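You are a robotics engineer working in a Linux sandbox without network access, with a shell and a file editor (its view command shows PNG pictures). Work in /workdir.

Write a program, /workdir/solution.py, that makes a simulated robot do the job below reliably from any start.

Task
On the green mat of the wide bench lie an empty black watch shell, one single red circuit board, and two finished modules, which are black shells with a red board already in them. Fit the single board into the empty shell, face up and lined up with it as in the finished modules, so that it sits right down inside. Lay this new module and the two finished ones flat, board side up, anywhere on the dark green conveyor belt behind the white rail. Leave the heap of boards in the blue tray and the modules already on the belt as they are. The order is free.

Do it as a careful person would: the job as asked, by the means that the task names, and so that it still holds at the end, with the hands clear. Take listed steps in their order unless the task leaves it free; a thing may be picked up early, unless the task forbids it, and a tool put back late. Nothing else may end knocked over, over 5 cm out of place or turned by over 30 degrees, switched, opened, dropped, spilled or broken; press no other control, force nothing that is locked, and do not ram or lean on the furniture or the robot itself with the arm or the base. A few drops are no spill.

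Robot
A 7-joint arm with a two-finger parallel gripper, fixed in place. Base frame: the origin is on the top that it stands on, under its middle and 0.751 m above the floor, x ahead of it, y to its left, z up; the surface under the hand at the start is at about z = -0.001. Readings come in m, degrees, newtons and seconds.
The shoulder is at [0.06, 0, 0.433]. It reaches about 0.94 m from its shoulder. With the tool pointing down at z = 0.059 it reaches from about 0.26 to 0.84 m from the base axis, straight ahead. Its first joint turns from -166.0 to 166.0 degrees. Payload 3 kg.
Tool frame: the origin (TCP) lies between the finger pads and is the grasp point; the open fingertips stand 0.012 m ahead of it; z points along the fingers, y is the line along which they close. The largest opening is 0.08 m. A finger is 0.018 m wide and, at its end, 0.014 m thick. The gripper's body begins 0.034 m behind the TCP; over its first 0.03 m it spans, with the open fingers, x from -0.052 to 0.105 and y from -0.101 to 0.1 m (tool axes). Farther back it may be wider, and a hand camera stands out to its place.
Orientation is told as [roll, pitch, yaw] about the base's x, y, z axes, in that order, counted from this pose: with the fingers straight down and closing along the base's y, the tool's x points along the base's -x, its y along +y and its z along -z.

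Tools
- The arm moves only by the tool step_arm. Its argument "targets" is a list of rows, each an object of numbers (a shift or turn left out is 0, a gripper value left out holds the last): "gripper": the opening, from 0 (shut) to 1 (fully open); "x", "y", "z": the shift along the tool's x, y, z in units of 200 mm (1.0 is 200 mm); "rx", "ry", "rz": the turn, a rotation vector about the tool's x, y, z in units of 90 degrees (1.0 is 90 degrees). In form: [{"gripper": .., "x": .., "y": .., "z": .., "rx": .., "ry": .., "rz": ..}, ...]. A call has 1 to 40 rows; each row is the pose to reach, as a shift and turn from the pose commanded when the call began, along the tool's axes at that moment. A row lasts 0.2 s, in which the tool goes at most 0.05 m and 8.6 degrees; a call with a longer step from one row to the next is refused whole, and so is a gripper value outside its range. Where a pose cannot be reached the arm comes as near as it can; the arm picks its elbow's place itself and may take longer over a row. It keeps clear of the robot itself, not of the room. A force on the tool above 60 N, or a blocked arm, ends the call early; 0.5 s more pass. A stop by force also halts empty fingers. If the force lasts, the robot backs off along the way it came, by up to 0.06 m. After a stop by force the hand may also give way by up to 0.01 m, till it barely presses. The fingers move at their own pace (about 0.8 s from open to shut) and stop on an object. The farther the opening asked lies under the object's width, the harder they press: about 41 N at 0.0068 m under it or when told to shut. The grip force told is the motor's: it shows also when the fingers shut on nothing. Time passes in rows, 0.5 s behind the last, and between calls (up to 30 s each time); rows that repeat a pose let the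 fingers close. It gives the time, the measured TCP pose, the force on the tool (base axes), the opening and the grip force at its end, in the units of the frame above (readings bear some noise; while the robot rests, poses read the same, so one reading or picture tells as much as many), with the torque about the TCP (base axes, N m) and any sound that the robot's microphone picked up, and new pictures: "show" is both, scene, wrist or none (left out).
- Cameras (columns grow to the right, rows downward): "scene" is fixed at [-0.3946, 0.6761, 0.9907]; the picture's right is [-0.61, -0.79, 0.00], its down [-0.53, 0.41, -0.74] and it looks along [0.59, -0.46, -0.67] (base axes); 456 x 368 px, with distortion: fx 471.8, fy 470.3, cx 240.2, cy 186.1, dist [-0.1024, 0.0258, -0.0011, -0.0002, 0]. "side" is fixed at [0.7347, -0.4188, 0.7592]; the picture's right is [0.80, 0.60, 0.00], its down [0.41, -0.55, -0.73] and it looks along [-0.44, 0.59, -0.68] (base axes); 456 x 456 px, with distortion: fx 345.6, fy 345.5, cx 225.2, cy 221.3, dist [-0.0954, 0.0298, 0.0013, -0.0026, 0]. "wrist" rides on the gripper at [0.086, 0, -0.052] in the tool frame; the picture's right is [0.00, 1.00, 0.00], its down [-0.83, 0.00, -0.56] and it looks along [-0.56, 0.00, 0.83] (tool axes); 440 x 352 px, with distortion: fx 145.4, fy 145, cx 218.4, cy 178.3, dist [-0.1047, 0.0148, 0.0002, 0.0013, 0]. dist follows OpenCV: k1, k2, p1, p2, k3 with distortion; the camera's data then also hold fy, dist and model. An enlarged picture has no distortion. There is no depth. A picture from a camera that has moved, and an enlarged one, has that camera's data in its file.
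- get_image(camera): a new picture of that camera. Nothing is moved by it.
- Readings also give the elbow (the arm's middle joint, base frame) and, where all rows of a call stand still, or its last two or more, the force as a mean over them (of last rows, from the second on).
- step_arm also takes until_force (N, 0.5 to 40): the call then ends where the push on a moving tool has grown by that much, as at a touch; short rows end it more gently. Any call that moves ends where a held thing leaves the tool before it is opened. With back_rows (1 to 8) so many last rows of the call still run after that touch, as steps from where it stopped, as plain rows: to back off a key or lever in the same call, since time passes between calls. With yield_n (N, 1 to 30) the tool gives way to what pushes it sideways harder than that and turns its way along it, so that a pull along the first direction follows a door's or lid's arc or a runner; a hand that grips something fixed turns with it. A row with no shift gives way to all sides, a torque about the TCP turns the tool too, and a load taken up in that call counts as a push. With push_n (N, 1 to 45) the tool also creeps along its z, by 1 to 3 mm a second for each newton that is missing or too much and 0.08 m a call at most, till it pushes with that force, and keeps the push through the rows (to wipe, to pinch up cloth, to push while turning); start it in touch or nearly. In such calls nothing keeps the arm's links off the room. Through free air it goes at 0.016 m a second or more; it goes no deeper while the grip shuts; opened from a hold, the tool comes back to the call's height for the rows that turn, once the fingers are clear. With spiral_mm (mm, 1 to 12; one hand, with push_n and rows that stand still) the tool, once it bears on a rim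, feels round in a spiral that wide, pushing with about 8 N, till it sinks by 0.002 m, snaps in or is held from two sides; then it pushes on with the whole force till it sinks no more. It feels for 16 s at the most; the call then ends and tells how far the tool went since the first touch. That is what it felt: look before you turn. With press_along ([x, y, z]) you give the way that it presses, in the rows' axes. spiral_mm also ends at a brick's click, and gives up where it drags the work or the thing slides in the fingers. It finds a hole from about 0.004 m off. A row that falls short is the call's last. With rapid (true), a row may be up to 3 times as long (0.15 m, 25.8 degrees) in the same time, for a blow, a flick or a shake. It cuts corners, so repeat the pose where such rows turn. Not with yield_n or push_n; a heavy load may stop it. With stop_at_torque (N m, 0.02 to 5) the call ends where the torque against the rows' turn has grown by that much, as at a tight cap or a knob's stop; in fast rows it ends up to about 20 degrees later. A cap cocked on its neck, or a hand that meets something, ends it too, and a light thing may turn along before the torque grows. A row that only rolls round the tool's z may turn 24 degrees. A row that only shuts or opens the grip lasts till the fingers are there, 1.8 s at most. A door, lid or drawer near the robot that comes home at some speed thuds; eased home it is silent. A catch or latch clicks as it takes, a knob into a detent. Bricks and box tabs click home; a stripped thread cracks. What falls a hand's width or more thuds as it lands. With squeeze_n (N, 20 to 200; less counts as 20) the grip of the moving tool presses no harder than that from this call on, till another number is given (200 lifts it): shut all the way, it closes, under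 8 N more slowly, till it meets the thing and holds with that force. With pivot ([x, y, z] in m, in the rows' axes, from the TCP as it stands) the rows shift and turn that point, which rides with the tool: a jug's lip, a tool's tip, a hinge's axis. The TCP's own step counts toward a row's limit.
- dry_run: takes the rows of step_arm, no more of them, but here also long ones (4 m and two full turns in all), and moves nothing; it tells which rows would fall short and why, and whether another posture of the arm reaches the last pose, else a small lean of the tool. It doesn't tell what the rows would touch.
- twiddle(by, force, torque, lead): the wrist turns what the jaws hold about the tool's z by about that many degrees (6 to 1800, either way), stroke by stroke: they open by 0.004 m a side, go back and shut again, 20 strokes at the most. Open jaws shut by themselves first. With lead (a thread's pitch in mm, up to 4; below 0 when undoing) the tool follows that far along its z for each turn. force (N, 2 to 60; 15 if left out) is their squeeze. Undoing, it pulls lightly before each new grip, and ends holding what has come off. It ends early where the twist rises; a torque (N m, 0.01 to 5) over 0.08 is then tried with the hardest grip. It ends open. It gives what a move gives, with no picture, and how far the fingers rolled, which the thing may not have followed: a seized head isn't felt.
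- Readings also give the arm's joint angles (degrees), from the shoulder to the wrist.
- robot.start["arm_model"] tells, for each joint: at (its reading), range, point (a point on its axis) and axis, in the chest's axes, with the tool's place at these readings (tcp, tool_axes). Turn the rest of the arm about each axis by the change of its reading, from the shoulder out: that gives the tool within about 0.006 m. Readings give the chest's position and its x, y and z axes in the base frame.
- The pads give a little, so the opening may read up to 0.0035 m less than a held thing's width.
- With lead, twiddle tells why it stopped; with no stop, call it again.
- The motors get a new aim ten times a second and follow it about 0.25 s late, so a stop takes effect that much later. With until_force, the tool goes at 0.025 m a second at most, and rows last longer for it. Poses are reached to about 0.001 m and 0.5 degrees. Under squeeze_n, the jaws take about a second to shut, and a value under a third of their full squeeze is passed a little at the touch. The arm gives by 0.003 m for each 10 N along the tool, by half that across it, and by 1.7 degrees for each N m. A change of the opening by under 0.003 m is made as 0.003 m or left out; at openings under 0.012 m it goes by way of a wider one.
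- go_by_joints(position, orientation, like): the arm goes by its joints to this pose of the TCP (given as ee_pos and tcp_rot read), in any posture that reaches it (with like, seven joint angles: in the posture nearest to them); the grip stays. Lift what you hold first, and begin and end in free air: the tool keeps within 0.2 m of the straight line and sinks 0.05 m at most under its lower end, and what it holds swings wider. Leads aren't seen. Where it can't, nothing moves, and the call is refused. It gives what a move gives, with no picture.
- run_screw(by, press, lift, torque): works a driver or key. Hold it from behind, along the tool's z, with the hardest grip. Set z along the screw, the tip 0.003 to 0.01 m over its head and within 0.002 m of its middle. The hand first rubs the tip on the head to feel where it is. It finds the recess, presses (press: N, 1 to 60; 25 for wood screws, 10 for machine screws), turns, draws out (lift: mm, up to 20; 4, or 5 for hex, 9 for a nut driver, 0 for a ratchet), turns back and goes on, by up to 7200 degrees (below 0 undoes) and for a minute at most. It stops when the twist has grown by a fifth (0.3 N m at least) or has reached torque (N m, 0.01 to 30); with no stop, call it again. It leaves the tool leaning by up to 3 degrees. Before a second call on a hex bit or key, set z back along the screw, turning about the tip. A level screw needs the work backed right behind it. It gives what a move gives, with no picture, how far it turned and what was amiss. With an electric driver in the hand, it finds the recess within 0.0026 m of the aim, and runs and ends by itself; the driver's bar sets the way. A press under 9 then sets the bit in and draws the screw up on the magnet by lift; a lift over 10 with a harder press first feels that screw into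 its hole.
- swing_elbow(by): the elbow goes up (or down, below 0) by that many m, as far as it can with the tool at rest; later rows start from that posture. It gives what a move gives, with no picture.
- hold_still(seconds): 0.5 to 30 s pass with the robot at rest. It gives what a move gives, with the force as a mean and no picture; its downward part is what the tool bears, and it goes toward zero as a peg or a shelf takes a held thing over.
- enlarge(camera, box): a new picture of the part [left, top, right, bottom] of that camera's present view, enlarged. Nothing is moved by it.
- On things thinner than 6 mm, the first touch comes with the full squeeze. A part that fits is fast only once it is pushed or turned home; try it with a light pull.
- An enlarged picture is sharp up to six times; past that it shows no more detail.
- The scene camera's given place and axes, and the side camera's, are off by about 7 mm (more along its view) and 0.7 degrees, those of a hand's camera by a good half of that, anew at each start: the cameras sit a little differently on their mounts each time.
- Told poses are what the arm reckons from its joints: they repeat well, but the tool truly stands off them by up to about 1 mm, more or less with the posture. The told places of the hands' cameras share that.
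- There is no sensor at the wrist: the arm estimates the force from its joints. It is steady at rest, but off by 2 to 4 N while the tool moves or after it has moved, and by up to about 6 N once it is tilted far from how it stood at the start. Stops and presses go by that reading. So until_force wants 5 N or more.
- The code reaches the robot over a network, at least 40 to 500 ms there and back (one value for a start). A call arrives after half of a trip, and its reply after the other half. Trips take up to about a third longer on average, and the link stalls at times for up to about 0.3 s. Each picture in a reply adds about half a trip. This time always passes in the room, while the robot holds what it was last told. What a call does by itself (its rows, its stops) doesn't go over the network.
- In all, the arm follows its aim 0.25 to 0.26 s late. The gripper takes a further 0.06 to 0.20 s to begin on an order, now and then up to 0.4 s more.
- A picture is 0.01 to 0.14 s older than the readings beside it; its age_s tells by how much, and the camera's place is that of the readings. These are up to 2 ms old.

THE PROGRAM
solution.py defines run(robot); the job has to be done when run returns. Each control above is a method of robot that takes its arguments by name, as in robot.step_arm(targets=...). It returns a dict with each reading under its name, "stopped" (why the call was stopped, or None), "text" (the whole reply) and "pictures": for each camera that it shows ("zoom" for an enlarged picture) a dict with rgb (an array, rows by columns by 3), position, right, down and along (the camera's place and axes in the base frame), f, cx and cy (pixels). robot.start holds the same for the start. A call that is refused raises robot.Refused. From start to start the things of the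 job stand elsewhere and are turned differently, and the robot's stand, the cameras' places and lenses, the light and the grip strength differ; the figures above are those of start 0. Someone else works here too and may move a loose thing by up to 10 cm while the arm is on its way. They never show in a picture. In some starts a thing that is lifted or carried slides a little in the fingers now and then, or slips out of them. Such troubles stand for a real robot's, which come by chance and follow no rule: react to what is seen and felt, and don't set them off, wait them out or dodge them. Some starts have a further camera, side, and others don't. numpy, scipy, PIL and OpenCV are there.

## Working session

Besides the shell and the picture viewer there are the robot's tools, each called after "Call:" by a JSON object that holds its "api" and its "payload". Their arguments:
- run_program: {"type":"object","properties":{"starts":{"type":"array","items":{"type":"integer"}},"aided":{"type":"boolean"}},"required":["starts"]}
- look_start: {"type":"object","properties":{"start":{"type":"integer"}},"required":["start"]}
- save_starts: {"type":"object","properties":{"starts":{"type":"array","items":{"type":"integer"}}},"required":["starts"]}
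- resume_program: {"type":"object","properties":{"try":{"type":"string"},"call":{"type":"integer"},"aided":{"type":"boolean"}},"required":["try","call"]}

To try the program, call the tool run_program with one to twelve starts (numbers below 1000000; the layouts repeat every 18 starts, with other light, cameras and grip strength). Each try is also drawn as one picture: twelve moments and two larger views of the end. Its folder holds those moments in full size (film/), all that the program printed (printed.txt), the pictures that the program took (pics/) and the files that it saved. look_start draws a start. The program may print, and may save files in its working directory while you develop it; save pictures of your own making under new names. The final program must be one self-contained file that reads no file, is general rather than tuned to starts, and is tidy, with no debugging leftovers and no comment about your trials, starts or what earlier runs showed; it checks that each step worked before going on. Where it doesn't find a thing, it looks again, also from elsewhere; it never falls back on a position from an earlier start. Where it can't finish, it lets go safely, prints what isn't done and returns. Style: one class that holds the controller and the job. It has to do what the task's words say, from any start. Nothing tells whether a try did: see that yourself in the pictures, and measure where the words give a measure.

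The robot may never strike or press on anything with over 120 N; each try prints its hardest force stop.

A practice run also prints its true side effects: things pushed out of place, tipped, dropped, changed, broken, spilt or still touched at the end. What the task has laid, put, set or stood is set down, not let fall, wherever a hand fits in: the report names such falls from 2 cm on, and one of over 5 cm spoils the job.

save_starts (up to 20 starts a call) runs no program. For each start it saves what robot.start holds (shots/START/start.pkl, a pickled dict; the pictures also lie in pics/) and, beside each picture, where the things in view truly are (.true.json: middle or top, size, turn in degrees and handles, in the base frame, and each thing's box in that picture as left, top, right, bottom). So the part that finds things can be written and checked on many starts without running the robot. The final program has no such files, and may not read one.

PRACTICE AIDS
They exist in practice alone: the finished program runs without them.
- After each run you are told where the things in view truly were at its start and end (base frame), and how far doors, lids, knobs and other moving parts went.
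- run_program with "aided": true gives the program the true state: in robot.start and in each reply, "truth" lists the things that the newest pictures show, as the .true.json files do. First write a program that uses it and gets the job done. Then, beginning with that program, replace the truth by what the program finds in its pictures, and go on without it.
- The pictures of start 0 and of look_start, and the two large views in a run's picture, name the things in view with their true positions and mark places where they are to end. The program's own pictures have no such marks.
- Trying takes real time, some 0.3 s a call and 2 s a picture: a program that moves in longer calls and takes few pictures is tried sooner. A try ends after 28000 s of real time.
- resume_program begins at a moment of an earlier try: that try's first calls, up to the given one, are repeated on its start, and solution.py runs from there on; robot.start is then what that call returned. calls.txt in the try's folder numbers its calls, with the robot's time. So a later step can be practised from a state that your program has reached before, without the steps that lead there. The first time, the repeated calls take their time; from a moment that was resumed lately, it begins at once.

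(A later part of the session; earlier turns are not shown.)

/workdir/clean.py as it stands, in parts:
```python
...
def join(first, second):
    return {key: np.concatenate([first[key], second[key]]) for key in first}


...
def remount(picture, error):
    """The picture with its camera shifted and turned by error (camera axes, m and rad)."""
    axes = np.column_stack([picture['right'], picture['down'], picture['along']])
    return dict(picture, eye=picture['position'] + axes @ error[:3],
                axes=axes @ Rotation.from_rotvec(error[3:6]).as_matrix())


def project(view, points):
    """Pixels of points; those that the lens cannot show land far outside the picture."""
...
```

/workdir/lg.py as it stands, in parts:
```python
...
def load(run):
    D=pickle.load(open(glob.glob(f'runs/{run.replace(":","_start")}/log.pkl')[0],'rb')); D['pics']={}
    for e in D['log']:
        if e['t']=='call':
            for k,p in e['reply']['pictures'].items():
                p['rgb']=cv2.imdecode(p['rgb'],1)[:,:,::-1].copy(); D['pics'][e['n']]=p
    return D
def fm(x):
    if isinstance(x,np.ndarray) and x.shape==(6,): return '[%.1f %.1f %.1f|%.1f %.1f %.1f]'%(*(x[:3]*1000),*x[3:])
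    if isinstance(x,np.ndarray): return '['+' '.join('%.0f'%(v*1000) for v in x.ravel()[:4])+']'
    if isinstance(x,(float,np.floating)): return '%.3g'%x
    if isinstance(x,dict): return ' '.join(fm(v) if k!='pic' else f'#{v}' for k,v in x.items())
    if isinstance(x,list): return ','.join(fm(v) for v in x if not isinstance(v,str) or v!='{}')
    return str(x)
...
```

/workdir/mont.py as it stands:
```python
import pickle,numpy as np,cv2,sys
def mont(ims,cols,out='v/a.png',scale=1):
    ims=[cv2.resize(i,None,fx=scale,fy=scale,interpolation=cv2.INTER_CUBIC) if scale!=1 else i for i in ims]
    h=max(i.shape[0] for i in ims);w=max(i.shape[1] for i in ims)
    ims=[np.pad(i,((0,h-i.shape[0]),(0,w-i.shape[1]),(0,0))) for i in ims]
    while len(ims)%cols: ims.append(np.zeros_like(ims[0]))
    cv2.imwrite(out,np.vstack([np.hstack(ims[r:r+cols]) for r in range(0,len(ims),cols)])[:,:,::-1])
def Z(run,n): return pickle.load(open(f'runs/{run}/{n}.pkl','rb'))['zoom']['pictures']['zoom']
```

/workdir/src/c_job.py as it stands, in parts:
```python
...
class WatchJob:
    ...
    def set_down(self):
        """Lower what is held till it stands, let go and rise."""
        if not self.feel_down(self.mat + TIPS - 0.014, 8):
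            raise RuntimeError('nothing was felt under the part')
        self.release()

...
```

```bash
cd /workdir && cat src/b_bench.py src/z_dev.py build.sh lg.py tr.py pics.py ed.py; ls; ls runs 2>/dev/null | tail
```

```text
# ---------------------------------------------------------------- finding the bench

CELL = 0.004                                # the maps' grid, square about the base
TICKS = np.arange(-1.0, 1.0, CELL)
RAIL_BAND = 0.034                           # the rail and its blurred edges, to either side


def level_grid(yaw, xs, ys, z):
    """Points of a level plane, rows along the yaw's x axis."""
    return np.stack([*np.meshgrid(xs, ys), np.full((len(ys), len(xs)), z)], -1) @ turn(yaw).T


def find_rail(views, z, yaws, distances):
    """The white band with the mat before it and the darker belt behind it.

    Gives its direction (the belt is to its left), its distance from the base and the length seen.
    """
    along, side = np.arange(-1.2, 1.2, 0.015), round(0.036 / (distances[1] - distances[0]))
    length = np.zeros((len(yaws), len(distances)))
    for view in views:
        r, g, b = np.moveaxis(view['scenery'], -1, 0)
        tones = np.dstack([np.log(np.minimum(r, b) + 15), np.log(g + 15), (g - r) / (g + 15)])
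        for k, yaw in enumerate(yaws):
            plan = sample(view, tones, level_grid(yaw, along, distances, z))
            near, band, far = plan[:-2 * side], plan[side:-side], plan[2 * side:]
            lighter = np.minimum(band[..., 0] - near[..., 0], band[..., 0] - far[..., 0])
            vote = (np.clip(lighter / 1.2, 0, 1) * (band[..., 2] < 0.2) * (near[..., 2] > 0.15)
                    * (far[..., 2] > 0.15) * np.clip((near[..., 1] - far[..., 1]) / 0.2, 0, 1))
            length[k, side:-side] += np.nansum(vote, axis=1) * 0.015
    length = ndimage.uniform_filter1d(length, side | 1, axis=1)
    k, j = np.unravel_index(length.argmax(), length.shape)
    return yaws[k], distances[j], length[k, j]


def disc(radius):
    return cv2.getStructuringElement(cv2.MORPH_ELLIPSE, (2 * round(radius / CELL) + 1,) * 2)


def bulk(mask, radius, area):
    """Those patches of a map that are wide enough for a disc and larger than an area."""
    wide = cv2.morphologyEx(mask.astype(np.uint8), cv2.MORPH_OPEN, disc(radius))
    _, labels, stats, _ = cv2.connectedComponentsWithStats(wide)
    return (labels > 0) & (stats[labels, cv2.CC_STAT_AREA] * CELL ** 2 > area)


def distance_from(mask):
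    return ndimage.distance_transform_edt(~mask) * CELL


def look_up(chart, points):
    """A map's values at points."""
    i, j = np.moveaxis(np.round((points[..., :2] - TICKS[0]) / CELL).astype(int), -1, 0)
    return chart[np.clip(j, 0, len(TICKS) - 1), np.clip(i, 0, len(TICKS) - 1)]


def covered_ground(view, grid, depth):
    """Maps of where the view shows something on the mat, rail or belt, and of all that it shows."""
    plan = sample(view, view['scenery'], grid)
    seen = np.isfinite(plan[..., 0])
    red, green, _ = np.moveaxis(cv2.GaussianBlur(np.log(np.nan_to_num(plan) + 15), (3, 3), 0.7), -1, 0)
    smooth = cv2.morphologyEx(green, cv2.MORPH_GRADIENT, disc(0.008)) < 0.22
    mat = bulk(seen & smooth & (green - red > 0.06) & (depth < 0), 0.016, 0.03)
    reddish = cv2.dilate((red - green > 0.3).astype(np.uint8), disc(0.008)) > 0
    covered = ((depth < -RAIL_BAND) & ~mat) | ((depth > RAIL_BAND) & (green - red < 0.25)) | reddish
    return covered & seen, seen


# ---------------------------------------------------------------- the arm's links

def arm_frames(model, joints):
    """Each joint's point and axis, and the tool's place and axes, in the chest's frame."""
    spin, shift, points, axes = np.eye(3), np.zeros(3), [], []
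    for point, axis, change in zip(model['point'], model['axis'], np.radians(joints - model['at'])):
        points.append(spin @ point + shift)
        axes.append(spin @ axis)
        swing = cv2.Rodrigues(axes[-1] * change)[0]
        spin, shift = swing @ spin, swing @ (shift - points[-1]) + points[-1]
    return points, axes, spin @ model['tcp'] + shift, spin @ np.transpose(model['tool_axes'])


def solve_joints(model, joints, place, axes, roll):
    """Joint angles near the given ones for a tool pose, the forearm rolled as near roll as it can."""
    def errors(q):
        _, _, tool, tool_axes = arm_frames(model, q)
        return np.r_[(tool - place) / MM, 200 * (tool_axes - axes).ravel(), 0.02 * (q[4] - roll)]

    low, high = np.transpose(model['range']) + [[6], [-6]]
    result = least_squares(errors, np.clip(joints, low + 1, high - 1), bounds=(low, high), max_nfev=60)
    return result.x if np.abs(result.fun[:-1]).max() < 2 else None


def forearm_balls(model, joints):
    """Centres and radii of balls that cover the wrist (the first two) and the forearm."""
    points, axes, _, _ = arm_frames(model, joints)
    up, aside, radius = np.transpose([(0, -0.01, 0.055), (0, 0.08, 0.055), (0.1, 0.08, 0.035),
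                                      (0.14, 0.075, 0.035), (0.18, 0.07, 0.035),
                                      (0.21, 0, 0.06), (0.27, 0, 0.06)])
    return points[5] - np.outer(up, axes[4]) + np.outer(aside, axes[5]), radius


# ================================================================ development hooks
import pickle as _pk, time as _time, traceback as _tb
_LOG = []
_CTX = []


def _slim(x):
    if isinstance(x, SimpleNamespace):
        return dict(kind=x.kind, pose=np.array(x.pose))
    if isinstance(x, dict):
        return {'pic': x['id']} if 'id' in x else '{}'
    if isinstance(x, (list, tuple)):
        return [_slim(y) for y in x[:12]]
    if isinstance(x, np.ndarray) and x.size > 40:
        return 'array'
    return x


class _Proxy:
    def __init__(self, robot):
        self._r = robot; self.start = robot.start; self.Refused = robot.Refused; self.n = 0

    def __getattr__(self, name):
        def call(**kw):
            self.n += 1
            try:
                reply = getattr(self._r, name)(**kw)
            except self.Refused as e:
                _LOG.append(dict(t='refused', n=self.n, name=name, kw=kw, text=str(e), ctx=list(_CTX)))
                raise
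            for p in reply.get('pictures', {}).values():
                p['id'] = self.n
            keep = dict(reply)
            keep['pictures'] = {k: dict(p, rgb=cv2.imencode('.jpg', p['rgb'][:, :, ::-1], [cv2.IMWRITE_JPEG_QUALITY, 98, cv2.IMWRITE_JPEG_SAMPLING_FACTOR, cv2.IMWRITE_JPEG_SAMPLING_FACTOR_444])[1]) for k, p in reply.get('pictures', {}).items()}
            _LOG.append(dict(t='call', n=self.n, name=name, kw=kw, reply=keep, ctx=list(_CTX), wall=_time.time()))
            if self.n > 900:
                raise KeyboardInterrupt
            return reply
        return call


def _trace(owner, name, job=None):
    inner = owner[name] if isinstance(owner, dict) else getattr(owner, name)

    def outer(*a, **k):
        _CTX.append(name)
        out = 'raised'
        try:
            out = inner(*a, **k)
            return out
        except RuntimeError as e:
            out = 'raised ' + str(e)
            raise
        finally:
            _CTX.pop()
            args = [next((n for n in ('BOARD', 'SHELL', 'EMPTY_SHELL', 'FLOOR') if x is globals()[n]), None) or _slim(x) for x in a]
            _LOG.append(dict(t='fn', name=name, args=args, out=_slim(out), ctx=list(_CTX),
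                             state=dict(mount=job.mount, scale=job.scale, mat=job.mat, rail=job.rail, held=job.held, tool=job.tool, shell=job.shell)))
    if isinstance(owner, dict):
        owner[name] = outer
    else:
        setattr(owner, name, outer)


def run(robot):
    t0, c0 = _time.time(), _time.process_time()
    job = WatchJob(_Proxy(robot))
    skip = 'read nearby bearing on_bench along depth grid open_spot leeway easiest wide_view viewpoint all_found carrying run step line creep settle'.split()
    for name in vars(WatchJob):
        if not name.startswith('_') and name not in skip:
            _trace(job, name, job)
    for name in ('search', 'fit'):
        _trace(globals(), name, job)
    try:
        job.run()
    except BaseException:
        print(_tb.format_exc())
    print('wall %.0f cpu %.0f' % (_time.time() - t0, _time.process_time() - c0))
    _pk.dump(dict(log=_LOG, start=robot.start, room=None if job.room is None else job.room.astype(np.float16),
                  gap=None if job.gap is None else job.gap.astype(np.float16)), open('log.pkl', 'wb'))
#!/bin/sh
cd /workdir
cat src/a_vision.py src/b_bench.py src/c_job.py > clean.py
if [ "$1" = final ]; then cp clean.py solution.py; else cat clean.py src/z_dev.py $1 > solution.py; fi
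python -c "import solution"
import pickle,sys,glob,numpy as np,cv2
import arm
from bench import frame
from mont import mont
def load(run):
    D=pickle.load(open(glob.glob(f'runs/{run.replace(":","_start")}/log.pkl')[0],'rb')); D['pics']={}
    for e in D['log']:
        if e['t']=='call':
            for k,p in e['reply']['pictures'].items():
                p['rgb']=cv2.imdecode(p['rgb'],1)[:,:,::-1].copy(); D['pics'][e['n']]=p
    return D
def fm(x):
    if isinstance(x,np.ndarray) and x.shape==(6,): return '[%.1f %.1f %.1f|%.1f %.1f %.1f]'%(*(x[:3]*1000),*x[3:])
    if isinstance(x,np.ndarray): return '['+' '.join('%.0f'%(v*1000) for v in x.ravel()[:4])+']'
    if isinstance(x,(float,np.floating)): return '%.3g'%x
    if isinstance(x,dict): return ' '.join(fm(v) if k!='pic' else f'#{v}' for k,v in x.items())
    if isinstance(x,list): return ','.join(fm(v) for v in x if not isinstance(v,str) or v!='{}')
    return str(x)
def bench_of(D):
    for r in [D['start']]+[e['reply'] for e in D['log'] if e['t']=='call']:
        if any('conveyor' in t['name'] for t in r.get('truth',[])): return frame(r['truth'])
def show(D,a=0,b=9999,names=None,calls=True):
    n=0; fr=bench_of(D)
    for e in D['log']:
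        n=e.get('n',n)
        if not a<=n<=b: continue
        if e['t']=='refused': print(n,'REFUSED',e['name'],e['text'][:200])
        elif e['t']=='call':
            r=e['reply']
            if 'ee_pos' in r and (calls or (r['stopped'] and 'feel_down' not in e['ctx'])):
                cl=min(arm.clearance(D['start'],r['joint angles'],fr).items(),key=lambda k:k[1]) if fr else None
                snd=[l for l in r['text'].split('\n') if 'sound' in l or 'click' in l or 'thud' in l]
                print(n,'t%.0f'%r['time'],e['name'][:4],'/'.join(e['ctx'][-2:]),{k:v for k,v in e['kw'].items() if k in('until_force','push_n')} or '',fm(np.r_[r['ee_pos'],r['tcp_rot'][::-1]]),'o%.1f'%(r['opening']*1000),'F',np.round(r['wrist_force']).astype(int),'q357',np.round(r['joint angles'][2::2]).astype(int),cl if cl and cl[1][0]<.03 else '',(r['stopped'] or '')[:75],snd or '')
        elif names is None and e['name'] in('measure','board_at','shell_under','seating','survey','belt_place','calibrate') or names and e['name'] in names or (isinstance(e['out'],str) and e['out'].startswith('raised') and len(e['ctx'])<=1):
            print('  ',n,e['name'],fm(e['args'])[:70] if names else '','->',fm(e['out']), (fm(np.r_[e['state']['mount'][:3],np.degrees(e['state']['mount'][3:])]),e['state']['scale'],e['state']['mat']) if e['name']=='calibrate' else '')
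if __name__=='__main__':
    D=load(sys.argv[1]); A=sys.argv[2:]
    if A and A[0]=='p':
        ims=[]
        for n in A[1:]:
            im=D['pics'][int(n)]['rgb'].copy(); cv2.putText(im,n,(4,20),0,.7,(255,255,0),2); ims.append(im)
        mont(ims,min(4,len(ims)))
    elif A: show(D,int(A[0]),int(A[1]),A[2].split(',') if len(A)>2 else None,len(A)<4)
    else: show(D,calls=False)
from lg import *
for run in sys.argv[1:]:
    D=load(run); n=0; last=[]; fr=bench_of(D); worst=(9,); print('==',run)
    for e in D['log']:
        n=e.get('n',n)
        if e['t']=='refused': print(n,'REFUSED',e['name'],e['text'][:150])
        if e['t']=='call' and 'ee_pos' in e['reply']:
            r=e['reply']
            if fr:
                k,c=min(arm.clearance(D['start'],r['joint angles'],fr).items(),key=lambda k:k[1]); worst=min(worst,(c[0],k,n))
            if r['stopped'] and ('feel_down' not in e['ctx'] or 'left' in r['stopped']): print(n,'/'.join(e['ctx'][-2:]),len(e['kw'].get('targets',[])),r['stopped'][:50])
        if e['t']=='fn':
            if e['name'] in('search','fit') and not isinstance(e['out'],str):
                last.append((n,e['name'][0]+e['args'][1][0]+'%.2f'%e['out'][e['name']=='fit']))
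            if e['name']=='proud': print(n,'proud',fm(e['out']*1000 if not isinstance(e['out'],str) else e['out']))
            if e['name']=='calibrate': print(n,'cal',fm(np.r_[e['state']['mount'][:3],np.degrees(e['state']['mount'][3:])]),'%.3f'%e['state']['scale'])
            if isinstance(e['out'],str) and e['out'].startswith('raised') and not e['ctx'] and 'slipped' not in e['out']:
                print(n,e['out'][7:],' '.join(f'{a}:{b}' for a,b in last[-4:]))
    print('clear',worst)
from lg import *
ims=[]
for a in sys.argv[1:]:
    if ':' in a: D=load(a); run=a; continue
    im=D['pics'][int(a)]['rgb'].copy(); cv2.putText(im,run+' '+a,(4,20),0,.6,(255,255,0),2); ims.append(cv2.resize(im,(352,282),interpolation=cv2.INTER_AREA))
mont(ims,min(4,len(ims)))
def sub(path,*pairs):
    s=open(path).read()
    for a,b in zip(pairs[::2],pairs[1::2]):
        assert s.count(a)==1,(s.count(a),a)
        s=s.replace(a,b)
    open(path,'w').write(s)
J='src/c_job.py';V='src/a_vision.py';B='src/b_bench.py'
def cut(path,a,b,new):
    s=open(path).read(); i=s.index(a); j=s.index(b,i); open(path,'w').write(s[:i]+new+s[j:])
adjpics.pkl
arm.py
ba.py
base.py
bench.py
build.sh
clean.py
ed.py
exp1.py
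exp2.py
exp3.py
exp4.py
extra.py
geo.py
lg.py
mont.py
old1.py
pics
pics.py
rect.py
runs
shots
solution.py
src
start0
t_chart.py
t_cons.py
t_conv.py
t_fit.py
t_ground.py
t_id.py
t_map.py
t_press.py
t_red.py
t_refit.py
t_ring.py
t_settle.py
t_slide.py
t_surv.py
tools_show.py
tr.py
trail.py
tv.py
v
010_start6
010_start7
010_start8
010_start9
011_start11
012_start17
013_start11
013_start17
013_start4
013_start9
```

```bash
cd /workdir && sed -n 290,425p src/c_job.py
```

```text
        grip = self.grip_on(part.pose, part.kind == 'board')
        if part.kind != 'board':
            grip = self.easiest([grip, grip + [0, 0, 0, 180, 0, 0]])
        first = self.viewpoint(part.pose, grip[3])
        others = [self.viewpoint(part.pose, first[3] + a, 0.05) for a in (24, -24)]
        for pose in [first] + [p for p in others if self.leeway(p) > 0]:
            self.travel(pose)
            seen = self.measure(part.pose)
            if seen is not None:
                return seen
        raise RuntimeError(f'the {part.kind} is not where it was')

    def calibrate(self, part):
        """Find how the wrist camera sits, and the parts' scale, from views round one part."""
        part = self.visit(part)
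        sightings, yaw = [part], self.tool[3]
        way = np.sign(self.bearing(self.tool) + 45 - yaw)
        for angle, beyond in ((0, 0.075), (55, 0.045), (110, 0.033), (-55, 0.045), (-110, 0.033)):
            pose = self.viewpoint(part.pose, yaw + way * angle, beyond)
            if len(sightings) < 4 and self.leeway(pose) > 0:
                self.travel(pose)
                seen = self.measure(part.pose)
                if seen is not None:
                    sightings.append(seen)
        if len(sightings) < 3:
            raise RuntimeError('too few views to calibrate the camera')
        height = {'board': LOOSE, 'shell': RIM, 'module': RIM + SEAT}[part.kind]
        guess = np.r_[np.zeros(6), 1.0, 0.0, level(part.pose, self.mat + height, part.pose[3])]
        slack = np.r_[0.004, 0.004, 0.007, [0.006] * 3, 0.02, SWELL, 0.01, 0.01, 0.0003, 5, 2, 2]

        def errors(x):
            mount, (scale, swell), pose = np.split(guess + slack * x, [6, 8])
            return np.concatenate([misfit(remount(s.view, mount), s.edges, pose, scale, swell)
                                   for s in sightings])

        x = least_squares(lambda x: np.r_[errors(x), x], np.zeros(len(guess))).x
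        if errors(x).std() > 0.4:
            raise RuntimeError(f'the views of the {part.kind} do not agree')
        self.mount, (self.scale, _), _ = np.split(guess + slack * x, [6, 8])
        self.calibrated = True

    def find_bench(self):
        """Find the rail, and bring the hand out from beside the shelf and up."""
        views = [self.wide_view(*item) for item in self.robot.start['pictures'].items()]
        for twist in (-40, 80, 0):
            *self.rail, length = find_rail(views, self.mat, np.arange(-180, 180, 1.5),
                                           np.arange(0.2, 1.2, 0.006))
            if length > 0.2:
                break
            self.line(self.tool + [0, 0, 0, twist, 0, 0], until_force=10)
            views += [self.look(), self.look('scene')]
        else:
            raise RuntimeError('the rail is not to be seen')
        scene = self.robot.start['pictures']['scene']
        aim = np.array(scene['position']) - np.array(scene['along']) * scene['position'][2] / scene['along'][2]
        self.middle = aim[:2]
        if self.depth(self.tool) > RISE_DEPTH:
            self.line(np.r_[self.on_bench(self.along(self.tool), RISE_DEPTH), self.tool[2:]])
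        self.line(np.r_[self.tool[:2], OVERHEAD, self.tool[3:]])

    def chart(self, views):
        """From overhead views, refine the rail and map tall things and what is on the belt."""
        yaw, distance = self.rail
        self.rail = find_rail(views, self.mat, yaw + np.arange(-4, 4.1, 0.4),
                              distance + np.arange(-0.12, 0.12, 0.003))[:2]
        grid = self.grid()
        depth, votes = self.depth(grid), 0
        for view in views:
            covered, seen = covered_ground(view, grid, depth)
            votes = votes + 2 * covered - seen
        blocked = votes >= 0
        # What stands upright at the rail hides a strip right across the belt.
        upright = bulk((blocked & (depth > RAIL_BAND)) | (depth > 0.14), 0.008, 0.1)
        self.room = distance_from((bulk(blocked, 0.034, 0.014) | upright) & (depth < 0.09))
        self.gap = distance_from(bulk(blocked & (depth > RAIL_BAND) & (depth < 0.115), 0.008, 0))

    def scan(self, view, parts):
        """Add to parts what an overhead view shows lying loose on the mat or by the rail."""
        grid = self.grid()
        depth = self.depth(grid)
        field = ((self.room > np.where(depth < -0.05, 0.012, 0.06)) & (self.gap > 0.015)
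                 & (depth < 0.12) & (apart(grid, self.shoulder) < REACH + 0.05))
        covered = covered_ground(view, grid, depth)[0] & field
        for _ in range(10):
            for part in parts:
                covered &= apart(grid, part.pose) > 0.03
            width = distance_from(~covered)
            if width.max() < 0.012 or self.all_found(parts):
                return
            spot = grid.reshape(-1, 3)[(width - 0.03 * apart(grid, self.middle) - (width < 0.012)).argmax()]
            part = self.identify(self.zoom(spot, 0.055), spot, 0.03)
            if part and look_up(field, part.pose) and all(apart(part.pose, p.pose) > 0.022 for p in parts):
                parts.append(part)
            else:
                covered &= apart(grid, spot) > 0.03

    def all_found(self, parts):
        kinds = [part.kind for part in parts]
        return (kinds.count('board') == kinds.count('shell') and self.laid < MODULES
                and self.laid + kinds.count('module') + kinds.count('board') >= MODULES)

    def overhead(self, shift, twist):
        """A wrist view from high over the middle of the work."""
        if self.tool[2] < OVERHEAD - 0.05:
            self.travel(level(self.open_spot(self.middle, RISE_DEPTH), self.tool[2], self.tool[3]))
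            self.line(level(self.tool, OVERHEAD, self.bearing(self.tool)))
        spot = self.on_bench(self.along(self.middle) + shift, RISE_DEPTH - 0.02)
        self.line(level(spot, OVERHEAD, self.bearing(spot) + twist))
        return self.look()

    def survey(self):
        """Find the parts that are not yet on the belt."""
        parts = []
        if self.room is None:
            view = self.overhead(0, 0)
            self.chart([view])
            self.scan(view, parts)
            if parts:
                self.middle = np.mean([part.pose[:2] for part in parts], axis=0)
            views = [self.overhead(0, twist) for twist in (-90, 100, 0)]
            self.chart(views)
            parts = [p for p in parts if look_up(self.room, p.pose) > 0 and self.depth(p.pose) < 0]
            for view in views:
                self.scan(view, parts)
        for shift, twist in ((0, 0), (0, -80), (0, 90), (0.15, 40), (-0.15, -40)):
            if self.all_found(parts):
                break
            self.scan(self.overhead(shift, twist), parts)
            if self.laid >= MODULES:
                break
        return parts

    def come_down(self, parts):
        """From overhead to the height of travel; the first time, feel for the mat."""
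        spots = [self.open_spot(self.middle + 0.08 * turn(a)[:2, 0], RISE_DEPTH) for a in range(0, 360, 30)]
        spot = max(spots, key=lambda s: min(apart(s, part.pose) for part in parts))
```

```bash
cd /workdir && sed -i 's/self.mat + TIPS - 0.014, 8)/self.mat + TIPS - 0.014)/' src/c_job.py && python tr.py 013:4 013:9 013:11 013:17; python lg.py 013:4 0 40
```

```text
== 013:4
31 cal [1.4 -0.2 -7.9|-0.1 0.0 -0.0] 1.002
42 the fingers missed the part 33:fS0.17 39:sB0.62 39:fB0.87 39:fB0.87
66 the fingers missed the part 58:fS0.22 63:sB0.60 63:fB0.89 63:fB0.89
108 a pose is out of reach 96:fB0.63 104:sB0.26 104:fB0.52 104:fB0.52
112  96:fB0.63 104:sB0.26 104:fB0.52 104:fB0.52
clear (0.022, 'shelf', 109)
== 013:9
29 cal [4.7 1.4 12.2|-0.1 -0.0 0.2] 1.009
107  102:fB0.65 106:sB0.30 106:fB0.60 106:fB0.60
clear (0.031, 'shelf', 105)
== 013:11
30 cal [0.8 -3.0 3.4|-0.0 0.1 0.0] 1.004
43 find_shell/travel 20 stopped in row 8: the held thing left the tool; th
130 deliver/travel 20 stopped in row 12: the held thing left the tool; t
164  160:fB0.63 163:sB0.28 163:fB0.56 163:fB0.56
clear (0.032, 'shelf', 162)
== 013:17
29 cal [-0.4 3.7 0.5|-0.1 -0.0 0.2] 1.005
100  95:fB0.76 99:sB0.30 99:fB0.73 99:fB0.73
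clear (0.032, 'shelf', 98)
1 t2 step find_bench  [219.6 375.7 308.7|0.0 -0.1 0.1] o80.0 F [ 1  1 -1] q357 [ 2  1 66]   
2 t4 step find_bench  [219.6 375.8 400.2|0.0 0.0 0.0] o80.0 F [ 0  1 -1] q357 [ 3  1 66]   
3 t6 step survey/overhead  [213.8 353.6 399.6|66.5 0.0 0.1] o80.0 F [-1  1 -1] q357 [-9 -5  4]   
9 t12 step survey/overhead  [331.9 268.0 401.0|-45.4 -0.1 -0.1] o80.0 F [ 0  2 -1] q357 [-2 -1 91]   
11 t17 step survey/overhead  [331.2 268.1 399.4|97.5 0.0 0.1] o80.0 F [-1  0 -1] q357 [-27 -16 -40]   
12 t19 step survey/overhead  [331.5 268.2 400.5|144.3 0.1 -0.4] o80.0 F [-1  2 -1] q357 [-35 -22 -82]   
14 t23 step survey/overhead  [331.5 267.3 400.0|44.4 0.2 0.1] o80.0 F [-1  0 -1] q357 [-17 -10   8]   
   16 survey  -> module [290.0 297.0 3.0|308.0 0.0 0.0],shell [365.0 388.0 9.0|64.0 0.0 0.0],board [416.0 215.0 3.0|320.0 0.0 0.0],module [309.0 9.0 3.0|332.0 0.0 0.0] 
17 t26 step come_down/jaws  [331.4 267.3 400.0|44.6 0.2 0.1] o34.0 F [ 0  0 -1] q357 [-17 -10   8]   
18 t27 step work/come_down  [327.8 239.6 399.9|42.0 -0.1 -0.1] o34.0 F [-1 -1 -1] q357 [-17 -11   9]   
19 t29 step work/come_down  [327.4 240.0 48.8|42.0 0.1 -0.2] o34.0 F [1 1 0] q357 [  6  28 -23]   
20 t34 step come_down/feel_down {'until_force': 6} [328.4 240.4 15.8|42.0 0.0 0.0] o34.0 F [0 0 2] q357 [  8  26 -23]  stopped in row 20: the force on the tool changed by as much as was asked; t 
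21 t35 step come_down/feel_down {'until_force': 6} [328.3 240.6 15.8|42.1 0.0 0.0] o34.0 F [0 1 3] q357 [  8  26 -23]  stopped in row 3: the force on the tool changed by as much as was asked; th 
22 t36 step come_down/rise  [327.5 240.4 41.4|42.1 -0.1 -0.1] o34.0 F [0 0 0] q357 [  7  27 -22]   
23 t39 step visit/travel  [443.8 196.1 41.2|-33.1 0.3 -0.2] o34.0 F [-1  2 -1] q357 [-7 51 20]   
   24 shell_under  -> None 
   24 measure  -> board [412.8 208.6 11.0|321.5 -0.7 0.6] 
25 t43 step calibrate/travel  [476.1 167.0 42.7|-32.8 -0.2 0.1] o34.0 F [ 0  1 -1] q357 [-9 49 17]   
   26 shell_under  -> None 
   26 measure  -> board [412.9 208.6 11.1|321.4 -0.1 -0.6] 
27 t48 step calibrate/travel  [475.7 191.8 41.3|-32.9 -0.3 0.1] o34.0 F [ 0  0 -1] q357 [-10  48  21]   
28 t50 step calibrate/travel  [456.7 224.4 42.3|22.2 0.3 -0.1] o34.0 F [1 0 0] q357 [ -4  29 -15]   
   29 shell_under  -> None 
   29 measure  -> board [414.0 205.1 10.7|321.8 -1.6 0.8] 
30 t56 step calibrate/travel  [419.7 240.3 41.5|76.6 0.0 0.1] o34.0 F [0 1 0] q357 [  0   5 -47]   
   31 shell_under  -> None 
   31 measure  -> board [418.0 205.9 6.9|321.4 -2.4 0.2] 
   31 calibrate  -> None ('[1.4 -0.2 -7.9|-0.1 0.0 -0.0]', np.float64(1.0019650477856519), np.float64(0.003100000000000002))
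32 t63 step visit/travel  [444.7 196.2 41.6|-32.8 0.2 0.3] o34.0 F [ 0  0 -1] q357 [-6 52 19]   
   33 shell_under  -> None 
   33 measure  -> board [417.2 207.5 4.9|321.6 -1.1 0.7] 
34 t64 step take/jaws  [444.6 196.2 41.6|-32.6 0.2 0.3] o30.0 F [ 0  0 -1] q357 [-6 52 19]   
35 t65 step take/travel  [443.1 189.1 42.1|-31.3 0.0 0.0] o30.0 F [ 0  1 -1] q357 [-6 52 17]   
36 t66 step complete/take  [443.8 187.6 31.9|-30.8 0.0 -0.1] o30.0 F [-1  0 -1] q357 [-5 52 16]   
37 t67 step complete/take  [443.6 187.6 32.0|-30.8 0.0 -0.1] o30.0 F [-1  0 -1] q357 [-5 52 16]   
38 t68 step complete/take  [443.5 188.6 31.8|-31.3 0.0 -0.1] o30.0 F [-1  0 -1] q357 [-5 52 16]   
   39 board_at  -> [417.1 207.6 4.9|321.6 -1.3 0.7] 
40 t71 step take/feel_down {'until_force': 6} [443.6 188.0 12.2|-31.3 0.0 -0.1] o30.0 F [0 1 0] q357 [-2 53 14]   
```

```bash
cd /workdir && python - <<'E'
from lg import *
import clean as S
D=load('013:4')
print(sorted(D['pics'].keys()))
for t in D['start']['truth']: print(t['name'],{k:v for k,v in t.items() if k not in('name','box')})
ims=[]
for n in (4,10,13,15):
    p=D['pics'][n]; v=S.remount(p,np.zeros(6))
    px=S.project(v,np.array([[.328,.240,0]]))[0]
    im=p['rgb'].copy()
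    x,y=px.astype(int)
    c=im[max(0,y-50):y+50,max(0,x-60):x+60]
    c=cv2.resize(c,(480,400),interpolation=cv2.INTER_CUBIC)
    cv2.circle(c,(240,200),12,(255,0,255),1)
    ims.append(c)
mont(ims,2)
E
```

```text
[4, 5, 6, 7, 8, 10, 13, 15, 16, 24, 26, 29, 31, 33, 39, 48, 49, 50, 51, 52, 58, 63, 72, 73, 74, 75, 76, 77, 85, 89, 96, 104]
wet-glued red circuit board {'centre': [0.432, 0.206, 0.003], 'size': [0.058, 0.041, 0.01], 'yaw': -39.0, 'tilt': 2, 'foot_top_z': [-0.003, 0.009]}
work shell {'top': [0.364, 0.382, 0.003], 'size': [0.034, 0.028], 'yaw': 65.0}
black watch shell {'centre': [0.364, 0.382, 0.003], 'size': [0.039, 0.033, 0.009], 'yaw': 65.0, 'tilt': 0, 'foot_top_z': [-0.001, 0.008]}
green conveyor belt {'centre': [0.624, 0.548, -0.04], 'size': [3.6, 0.353, 0.07], 'yaw': -39.0, 'tilt': 0, 'foot_top_z': [-0.075, -0.005]}
wet-glued watch module {'centre': [0.288, 0.291, 0.003], 'size': [0.039, 0.033, 0.009], 'yaw': -53.0, 'tilt': 0, 'foot_top_z': [-0.001, 0.008]}
cured watch module {'centre': [0.305, 0.003, 0.003], 'size': [0.039, 0.033, 0.009], 'yaw': -27.0, 'tilt': 0, 'foot_top_z': [-0.001, 0.008]}
light blue tray {'centre': [0.434, 0.548, 0.422], 'size': [0.23, 0.176, 0.043], 'yaw': -51.0, 'tilt': 0, 'foot_top_z': [0.401, 0.444]}
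small light blue tray {'centre': [0.445, 0.564, 0.429], 'size': [0.176, 0.112, 0.048], 'yaw': -49.0, 'tilt': 0, 'foot_top_z': [0.405, 0.453]}
heaped red circuit board {'centre': [0.165, 0.527, 0.079], 'size': [0.047, 0.041, 0.021], 'yaw': -76.0, 'tilt': 138, 'foot_top_z': [0.051, 0.107]}
black watch module {'centre': [0.53, 0.455, 0.405], 'size': [0.039, 0.033, 0.009], 'yaw': 42.0, 'tilt': 0, 'foot_top_z': [0.401, 0.41]}
heaped red circuit board {'centre': [0.21, 0.537, 0.068], 'size': [0.056, 0.041, 0.006], 'yaw': 1.0, 'tilt': 16, 'foot_top_z': [0.056, 0.08]}
heaped red circuit board {'centre': [0.136, 0.494, 0.09], 'size': [0.054, 0.039, 0.022], 'yaw': 93.0, 'tilt': 18, 'foot_top_z': [0.073, 0.108]}
red circuit board {'centre': [0.526, 0.465, 0.428], 'size': [0.059, 0.041, 0.016], 'yaw': 165.0, 'tilt': 31, 'foot_top_z': [0.404, 0.452]}
fitted red circuit board {'centre': [0.534, 0.468, 0.416], 'size': [0.054, 0.039, 0.022], 'yaw': 42.0, 'tilt': 0, 'foot_top_z': [0.405, 0.427]}
heaped red circuit board {'centre': [0.173, 0.573, 0.077], 'size': [0.055, 0.042, 0.021], 'yaw': -107.0, 'tilt': 167, 'foot_top_z': [0.059, 0.095]}
heaped red circuit board {'centre': [0.156, 0.512, 0.075], 'size': [0.055, 0.042, 0.021], 'yaw': 71.0, 'tilt': 162, 'foot_top_z': [0.055, 0.094]}
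```

View /workdir/v/a.png

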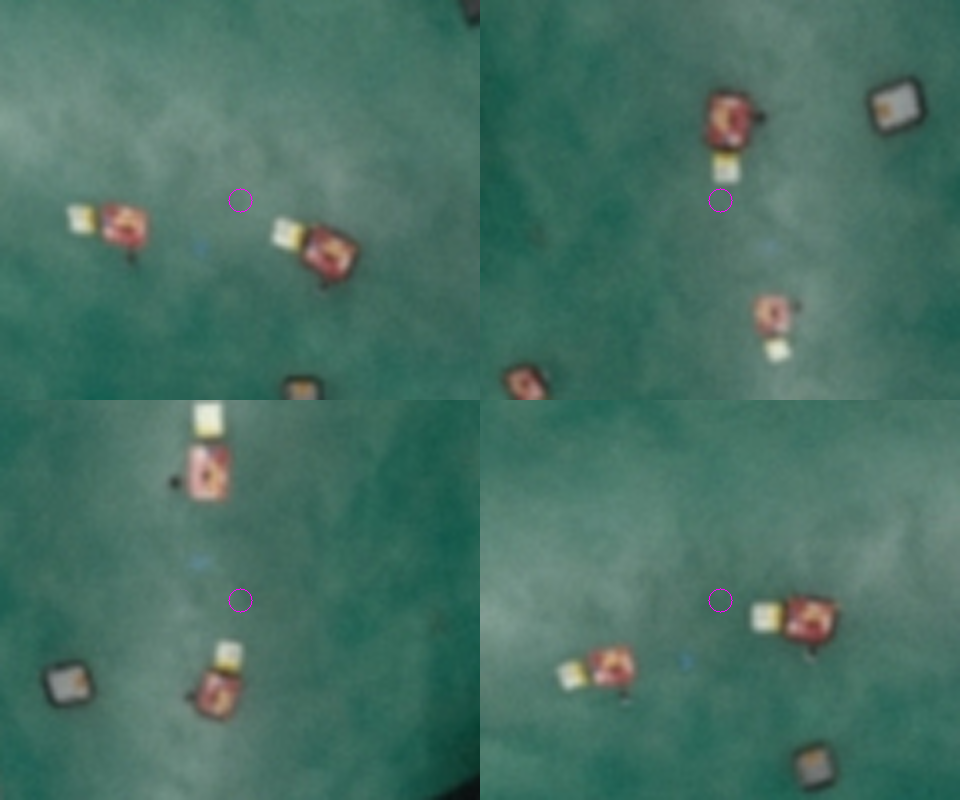

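```bash
cd /workdir && python lg.py 013:4 96 112; python lg.py 013:11 36 46;  python lg.py 013:11 122 133
```

```text
   96 board_at  -> [287.0 291.7 48.3|-52.3 0.5 -0.6] 
   96 belt_place  -> [513.5 496.0 41.1|231.4 0.0 0.0] 
97 t141 step deliver/travel  [296.4 284.1 53.4|127.8 0.0 0.0] o31.5 F [-1  0  0] q357 [-122 -106  -18]   
98 t144 step deliver/travel  [395.0 335.2 52.8|51.5 0.1 -0.1] o31.5 F [-1  0  0] q357 [-117 -100   46]   
99 t145 go_b travel/pose_elbow  [395.3 335.0 52.9|51.7 0.3 0.0] o31.5 F [-1  1 -1] q357 [-124  -92   47]   
100 t146 go_b travel/pose_elbow  [395.2 335.1 52.9|51.7 0.3 0.0] o31.5 F [-1  1 -1] q357 [-124  -92   47]   
101 t147 go_b travel/pose_elbow  [395.2 335.1 52.9|51.7 0.3 0.0] o31.5 F [-1  1 -1] q357 [-124  -92   47]   
102 t148 go_b travel/pose_elbow  [395.2 335.1 52.9|51.7 0.3 0.0] o31.5 F [-1  1 -1] q357 [-124  -92   47]   
103 t150 step deliver/travel  [475.0 443.4 48.9|51.4 0.0 -0.5] o31.5 F [-1  2  0] q357 [-106 -102   37] ('shelf', (0.027, 'j7'))  
   104 board_at  -> [481.8 450.8 42.6|-127.9 0.3 -0.0] 
105 t151 step work/deliver  [475.1 443.2 49.1|51.4 0.0 -0.5] o31.5 F [-1  2  0] q357 [-106 -102   37] ('shelf', (0.027, 'j7'))  
106 t152 step work/deliver  [476.3 443.3 49.1|51.4 0.0 -0.5] o31.5 F [-1  1 -1] q357 [-106 -102   37] ('shelf', (0.027, 'j7'))  
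107 t152 step work/deliver  [476.3 443.2 49.1|51.4 0.0 -0.5] o31.5 F [-1  1 -1] q357 [-106 -102   37] ('shelf', (0.027, 'j7'))  
108 t153 step work/deliver  [477.1 442.7 48.9|51.3 -0.4 -0.2] o31.5 F [-1  0  0] q357 [-106 -102   37] ('shelf', (0.027, 'j7'))  
   108 deliver  -> raised a pose is out of reach 
   108 work  -> raised a pose is out of reach 
109 t154 step travel/rise  [477.0 443.2 53.6|51.4 -0.4 -0.1] o31.5 F [0 1 0] q357 [-106 -102   37] ('shelf', (0.022, 'j7'))  
110 t156 step let_go/travel  [396.2 336.1 53.7|51.3 0.2 0.0] o31.5 F [0 2 0] q357 [-115 -102   46]   
111 t159 step let_go/travel  [295.8 283.8 53.2|127.5 0.0 -0.1] o31.5 F [ 0  0 -1] q357 [-121 -107  -18]   
112 t160 step let_go/travel  [293.5 284.7 42.3|128.0 0.0 -0.1] o31.5 F [0 0 0] q357 [-123 -109  -18]   
   112 feel_down  -> raised 
   112 let_go  -> raised 
   36 board_at  -> [533.2 -40.5 -2.7|228.7 -1.1 0.2] 
37 t70 step take/feel_down {'until_force': 6} [513.1 -65.2 8.0|-124.4 0.0 0.1] o29.8 F [0 1 1] q357 [-1 22 98]  stopped in row 10: the force on the tool changed by as much as was asked; t 
38 t71 step take/feel_down {'until_force': 6} [512.8 -65.3 8.0|-124.3 0.0 0.1] o29.8 F [0 1 1] q357 [-1 22 98]  stopped in row 2: the force on the tool changed by as much as was asked; th 
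39 t72 step complete/take  [512.0 -65.6 8.7|-123.9 0.0 0.1] o29.8 F [0 0 0] q357 [-1 22 98]   
40 t73 step take/jaws  [512.1 -65.7 8.7|-123.9 0.2 -0.3] o15.8 F [0 0 0] q357 [ 0 22 98]   
41 t74 step take/rise  [512.4 -65.8 46.0|-123.9 0.2 -0.3] o15.8 F [-1  0  0] q357 [-3 22 98]   
   42 board_at  -> [533.1 -40.8 34.6|-132.3 -1.1 0.7] 
43 t77 step find_shell/travel  [549.6 -42.5 45.9|-72.8 0.0 -0.3] o0.0 F [-1  0 -1] q357 [-1  2 67]  stopped in row 8: the held thing left the tool; the commanded pose is now t 
   43 complete  -> raised a part slipped out of the fingers 
   43 work  -> raised a part slipped out of the fingers 
44 t78 step release/jaws  [549.7 -42.3 45.8|-72.7 0.0 -0.3] o10.1 F [-1  0 -1] q357 [-1  2 67]   
45 t79 step release/rise  [549.0 -42.2 34.1|-72.7 0.0 -0.3] o10.1 F [-1  0  1] q357 [-1  2 67]   
46 t81 step overhead/travel  [556.3 31.7 33.3|-72.8 -0.1 0.1] o10.1 F [0 0 0] q357 [-1  4 73]   
122 t174 step deliver/take  [737.8 23.6 8.9|95.8 -0.1 0.1] o47.3 F [ 1  0 -1] q357 [ 20 -32 -76]   
123 t175 step deliver/take  [738.2 22.6 9.0|95.8 -0.1 0.1] o47.3 F [ 0  1 -1] q357 [ 20 -32 -76]   
124 t176 step deliver/take  [738.8 23.5 8.2|96.2 -0.1 0.1] o47.3 F [ 0  0 -1] q357 [ 20 -32 -77]   
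125 t177 step deliver/take  [737.5 23.1 8.1|96.2 -0.1 0.1] o47.3 F [ 0  0 -2] q357 [ 20 -32 -77]   
126 t178 step take/jaws  [737.7 22.9 8.3|96.1 -0.1 0.1] o31.9 F [ 0  0 -1] q357 [ 20 -32 -77]   
127 t180 step take/rise  [737.7 22.9 46.0|96.1 -0.1 0.1] o31.9 F [-1  1 -2] q357 [ 21 -31 -77]   
   128 board_at  -> [738.6 14.3 37.4|96.7 0.1 0.5] 
   128 belt_place  -> [779.7 -166.6 33.2|-41.7 0.0 0.0] 
129 t181 step deliver/travel  [700.1 19.2 46.4|96.1 -0.1 0.0] o31.9 F [ 0  1 -1] q357 [ 20 -33 -74]   
130 t184 step deliver/travel  [666.6 -19.9 45.5|12.9 -0.3 -0.4] o0.0 F [ 1  1 -1] q357 [  5 -10  -8]  stopped in row 12: the held thing left the tool; the commanded pose is now  
   130 deliver  -> raised a part slipped out of the fingers 
   130 work  -> raised a part slipped out of the fingers 
131 t186 step release/jaws  [666.7 -20.3 45.5|13.0 -0.3 -0.4] o10.1 F [ 1  0 -1] q357 [  5 -10  -8]   
132 t186 step release/rise  [666.6 -19.9 33.9|13.0 -0.3 -0.4] o10.1 F [0 0 0] q357 [  4 -10  -8]   
133 t188 step overhead/travel  [555.9 32.3 34.3|13.0 -0.1 -0.1] o10.1 F [ 0  1 -1] q357 [  2 -11  -1]   
```

```bash
cd /workdir && python - <<'E'
from lg import *
D=load('013:4')
print(D['start']['arm_model']['range'])
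for e in D['log']:
    if e['t']=='call' and 'ee_pos' in e['reply'] and 42<=e['n']<=106:
        r=e['reply']
        if 'travel' in e['ctx'] or 'overhead' in e['ctx'] or 'come_down' in e['ctx'] or e['n']>=105:
            print(e['n'],e['name'][:4],'/'.join(e['ctx'][-2:]),fm(np.r_[r['ee_pos'],r['tcp_rot'][::-1]]),np.round(r['joint angles']).astype(int),np.round(r['elbow'],2))
        if e['n'] in(99,103,105): print(e['kw'].get('like'),r['text'][:600])
E
```

```text
[[-164.0, 164.0], [-99.0, 99.0], [-164.0, 164.0], [6.0, 174.0], [-164.0, 164.0], [-33.0, 179.0], [-209.0, 119.0]]
45 step overhead/travel [344.2 276.1 41.2|-31.0 -0.2 0.0] [ 55  38   0 142  57   0  29] [0.21 0.21 0.63]
46 step survey/overhead [344.1 274.2 399.8|44.2 -0.3 0.0] [ 82 -31 -36 148 -21  59  16] [ 0.09 -0.11  0.74]
47 step survey/overhead [327.8 262.5 400.1|44.6 0.0 0.3] [ 80 -34 -35 151 -21  60  17] [ 0.09 -0.13  0.73]
53 step come_down/jaws [327.9 262.7 400.0|44.6 0.1 0.4] [ 80 -34 -35 151 -21  60  17] [ 0.09 -0.13  0.73]
54 step work/come_down [327.5 240.5 400.5|41.9 0.0 -0.3] [ 77 -38 -33 153 -23  61  19] [ 0.07 -0.14  0.72]
55 step work/come_down [327.8 240.1 51.1|42.0 0.0 -0.1] [ 49  35   6 146  72  -4 -60] [0.22 0.19 0.64]
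56 step come_down/rise [327.7 240.2 42.7|41.9 0.0 0.0] [ 46  38   9 145  73  -6 -62] [0.23 0.19 0.63]
57 step visit/travel [443.8 191.9 41.6|-33.0 0.3 0.0] [ 58  42 -19 135  70  14   6] [0.23 0.21 0.62]
60 step take/travel [443.3 189.0 41.2|-31.5 -0.2 0.3] [ 57  42 -18 135  72  13   4] [0.23 0.21 0.62]
69 step overhead/travel [344.2 276.4 42.5|-31.1 0.1 0.0] [ 69  39 -12 139  74   8  17] [0.17 0.24 0.63]
70 step survey/overhead [344.2 275.9 399.3|44.3 0.0 0.3] [ 94 -36 -47 147 -29  62  23] [ 0.13 -0.13  0.72]
71 step survey/overhead [327.4 263.2 400.2|44.2 0.0 -0.5] [ 91 -39 -44 150 -30  64  25] [ 0.12 -0.15  0.72]
78 step come_down/jaws [327.5 263.4 400.3|44.6 0.0 -0.4] [ 91 -39 -44 150 -30  64  24] [ 0.12 -0.15  0.72]
79 step work/come_down [328.2 239.9 399.9|41.5 0.1 0.2] [ 88 -43 -44 153 -31  65  26] [ 0.11 -0.17  0.7 ]
80 step work/come_down [329.1 239.6 51.5|41.6 -0.1 0.0] [ 161  -48 -140  144  -97   29   68] [ 0.34 -0.04  0.6 ]
81 step come_down/rise [328.7 240.9 42.3|41.6 -0.1 0.0] [ 159  -52 -138  143 -100   32   68] [ 0.35 -0.05  0.58]
83 step visit/travel [303.7 299.1 41.6|128.4 -0.1 0.1] [ 151  -72 -124  141 -105   54  -18] [ 0.37 -0.09  0.49]
84 step visit/travel [267.5 321.4 41.2|127.8 0.2 -0.3] [ 154  -77 -122  142 -108   60  -12] [ 0.38 -0.08  0.46]
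87 step take/travel [293.4 283.8 42.2|127.3 -0.1 0.0] [ 147  -74 -124  144 -108   57  -16] [ 0.36 -0.12  0.48]
97 step deliver/travel [296.4 284.1 53.4|127.8 0.0 0.0] [ 146  -73 -122  144 -106   58  -18] [ 0.36 -0.12  0.49]
98 step deliver/travel [395.0 335.2 52.8|51.5 0.1 -0.1] [ 149  -82 -117  128 -100   64   46] [ 0.37 -0.1   0.44]
99 go_b travel/pose_elbow [395.3 335.0 52.9|51.7 0.3 0.0] [ 157  -69 -124  127  -92   51   47] [ 0.37 -0.06  0.5 ]
[157.9999999960028, -67.95264946919316, -124.31957550475134, 127.40797194338876, -91.4399257934614, 50.1132220877564, 47.548318749842004] time: 145.1
ee_pos: [0.3953, 0.335, 0.0529]
tcp_rot: [0.0, 0.3, 51.7]
wrist_force: [-0.7, 1.2, -1.4]
moment: [-0.21, -0.14, 0.11]
opening: 0.0315
finger_force: 32.8
joint angles: [157.3, -68.8, -123.7, 127.3, -91.6, 51.2, 47.0]
elbow: [0.3741, -0.0569, 0.5042]
chest position: [0.0, -0.0001, 0.4331]
chest axes: [[1.0, 0.0, 0.0], [0.0, 1.0, 0.0], [0.0, 0.0, 1.0]]
100 go_b travel/pose_elbow [395.2 335.1 52.9|51.7 0.3 0.0] [ 157  -69 -124  127  -92   51   47] [ 0.37 -0.06  0.5 ]
101 go_b travel/pose_elbow [395.2 335.1 52.9|51.7 0.3 0.0] [ 157  -69 -124  127  -92   51   47] [ 0.37 -0.06  0.5 ]
102 go_b travel/pose_elbow [395.2 335.1 52.9|51.7 0.3 0.0] [ 157  -69 -124  127  -92   51   47] [ 0.37 -0.06  0.5 ]
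103 step deliver/travel [475.0 443.4 48.9|51.4 0.0 -0.5] [ 164  -99 -106  102 -102   77   37] [ 0.38 -0.01  0.36]
None time: 149.7
ee_pos: [0.475, 0.4434, 0.0489]
tcp_rot: [-0.5, 0.0, 51.4]
wrist_force: [-0.9, 1.7, -0.4]
moment: [-0.24, -0.14, 0.04]
opening: 0.0315
finger_force: 33.6
joint angles: [163.8, -98.7, -105.9, 101.8, -102.5, 76.8, 36.9]
elbow: [0.3792, -0.01, 0.363]
out of reach, approached as far as the arm can: row 7 (row 7: joint 1, 2 at its end (1 is at the shoulder); short by 0.021 m and 0.0 degrees)
joints allow a turn about the tool's z of: [80.0, -240.0]
chest position: [0.0, -0.0001, 0.4331]
chest axes: [[1.0, 0.0, 0.0], [0.0, 1.0, 0.0], [0.0, 0.0, 1.0]]
105 step work/deliver [475.1 443.2 49.1|51.4 0.0 -0.5] [ 164  -99 -106  102 -102   77   37] [ 0.38 -0.01  0.36]
None time: 150.8
ee_pos: [0.4751, 0.4432, 0.0491]
tcp_rot: [-0.5, 0.0, 51.4]
wrist_force: [-0.8, 1.8, -0.4]
moment: [-0.25, -0.14, 0.03]
opening: 0.0315
finger_force: 33.3
joint angles: [163.8, -98.6, -105.9, 101.8, -102.4, 76.7, 36.9]
elbow: [0.3792, -0.01, 0.363]
out of reach, approached as far as the arm can: row 1 (row 1: joint 1, 2 at its end (1 is at the shoulder); short by 0.009 m and 0.0 degrees)
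joints allow a turn about the tool's z of: [80.0, -240.0]
chest position: [0.0, -0.0001, 0.4331]
chest axes: [[1.0, 0.0, 0.0], [0.0, 1.0, 0.0], [0.0, 0.0, 1.0]]
106 step work/deliver [476.3 443.3 49.1|51.4 0.0 -0.5] [ 164  -99 -106  102 -102   77   37] [ 0.38 -0.01  0.36]
```

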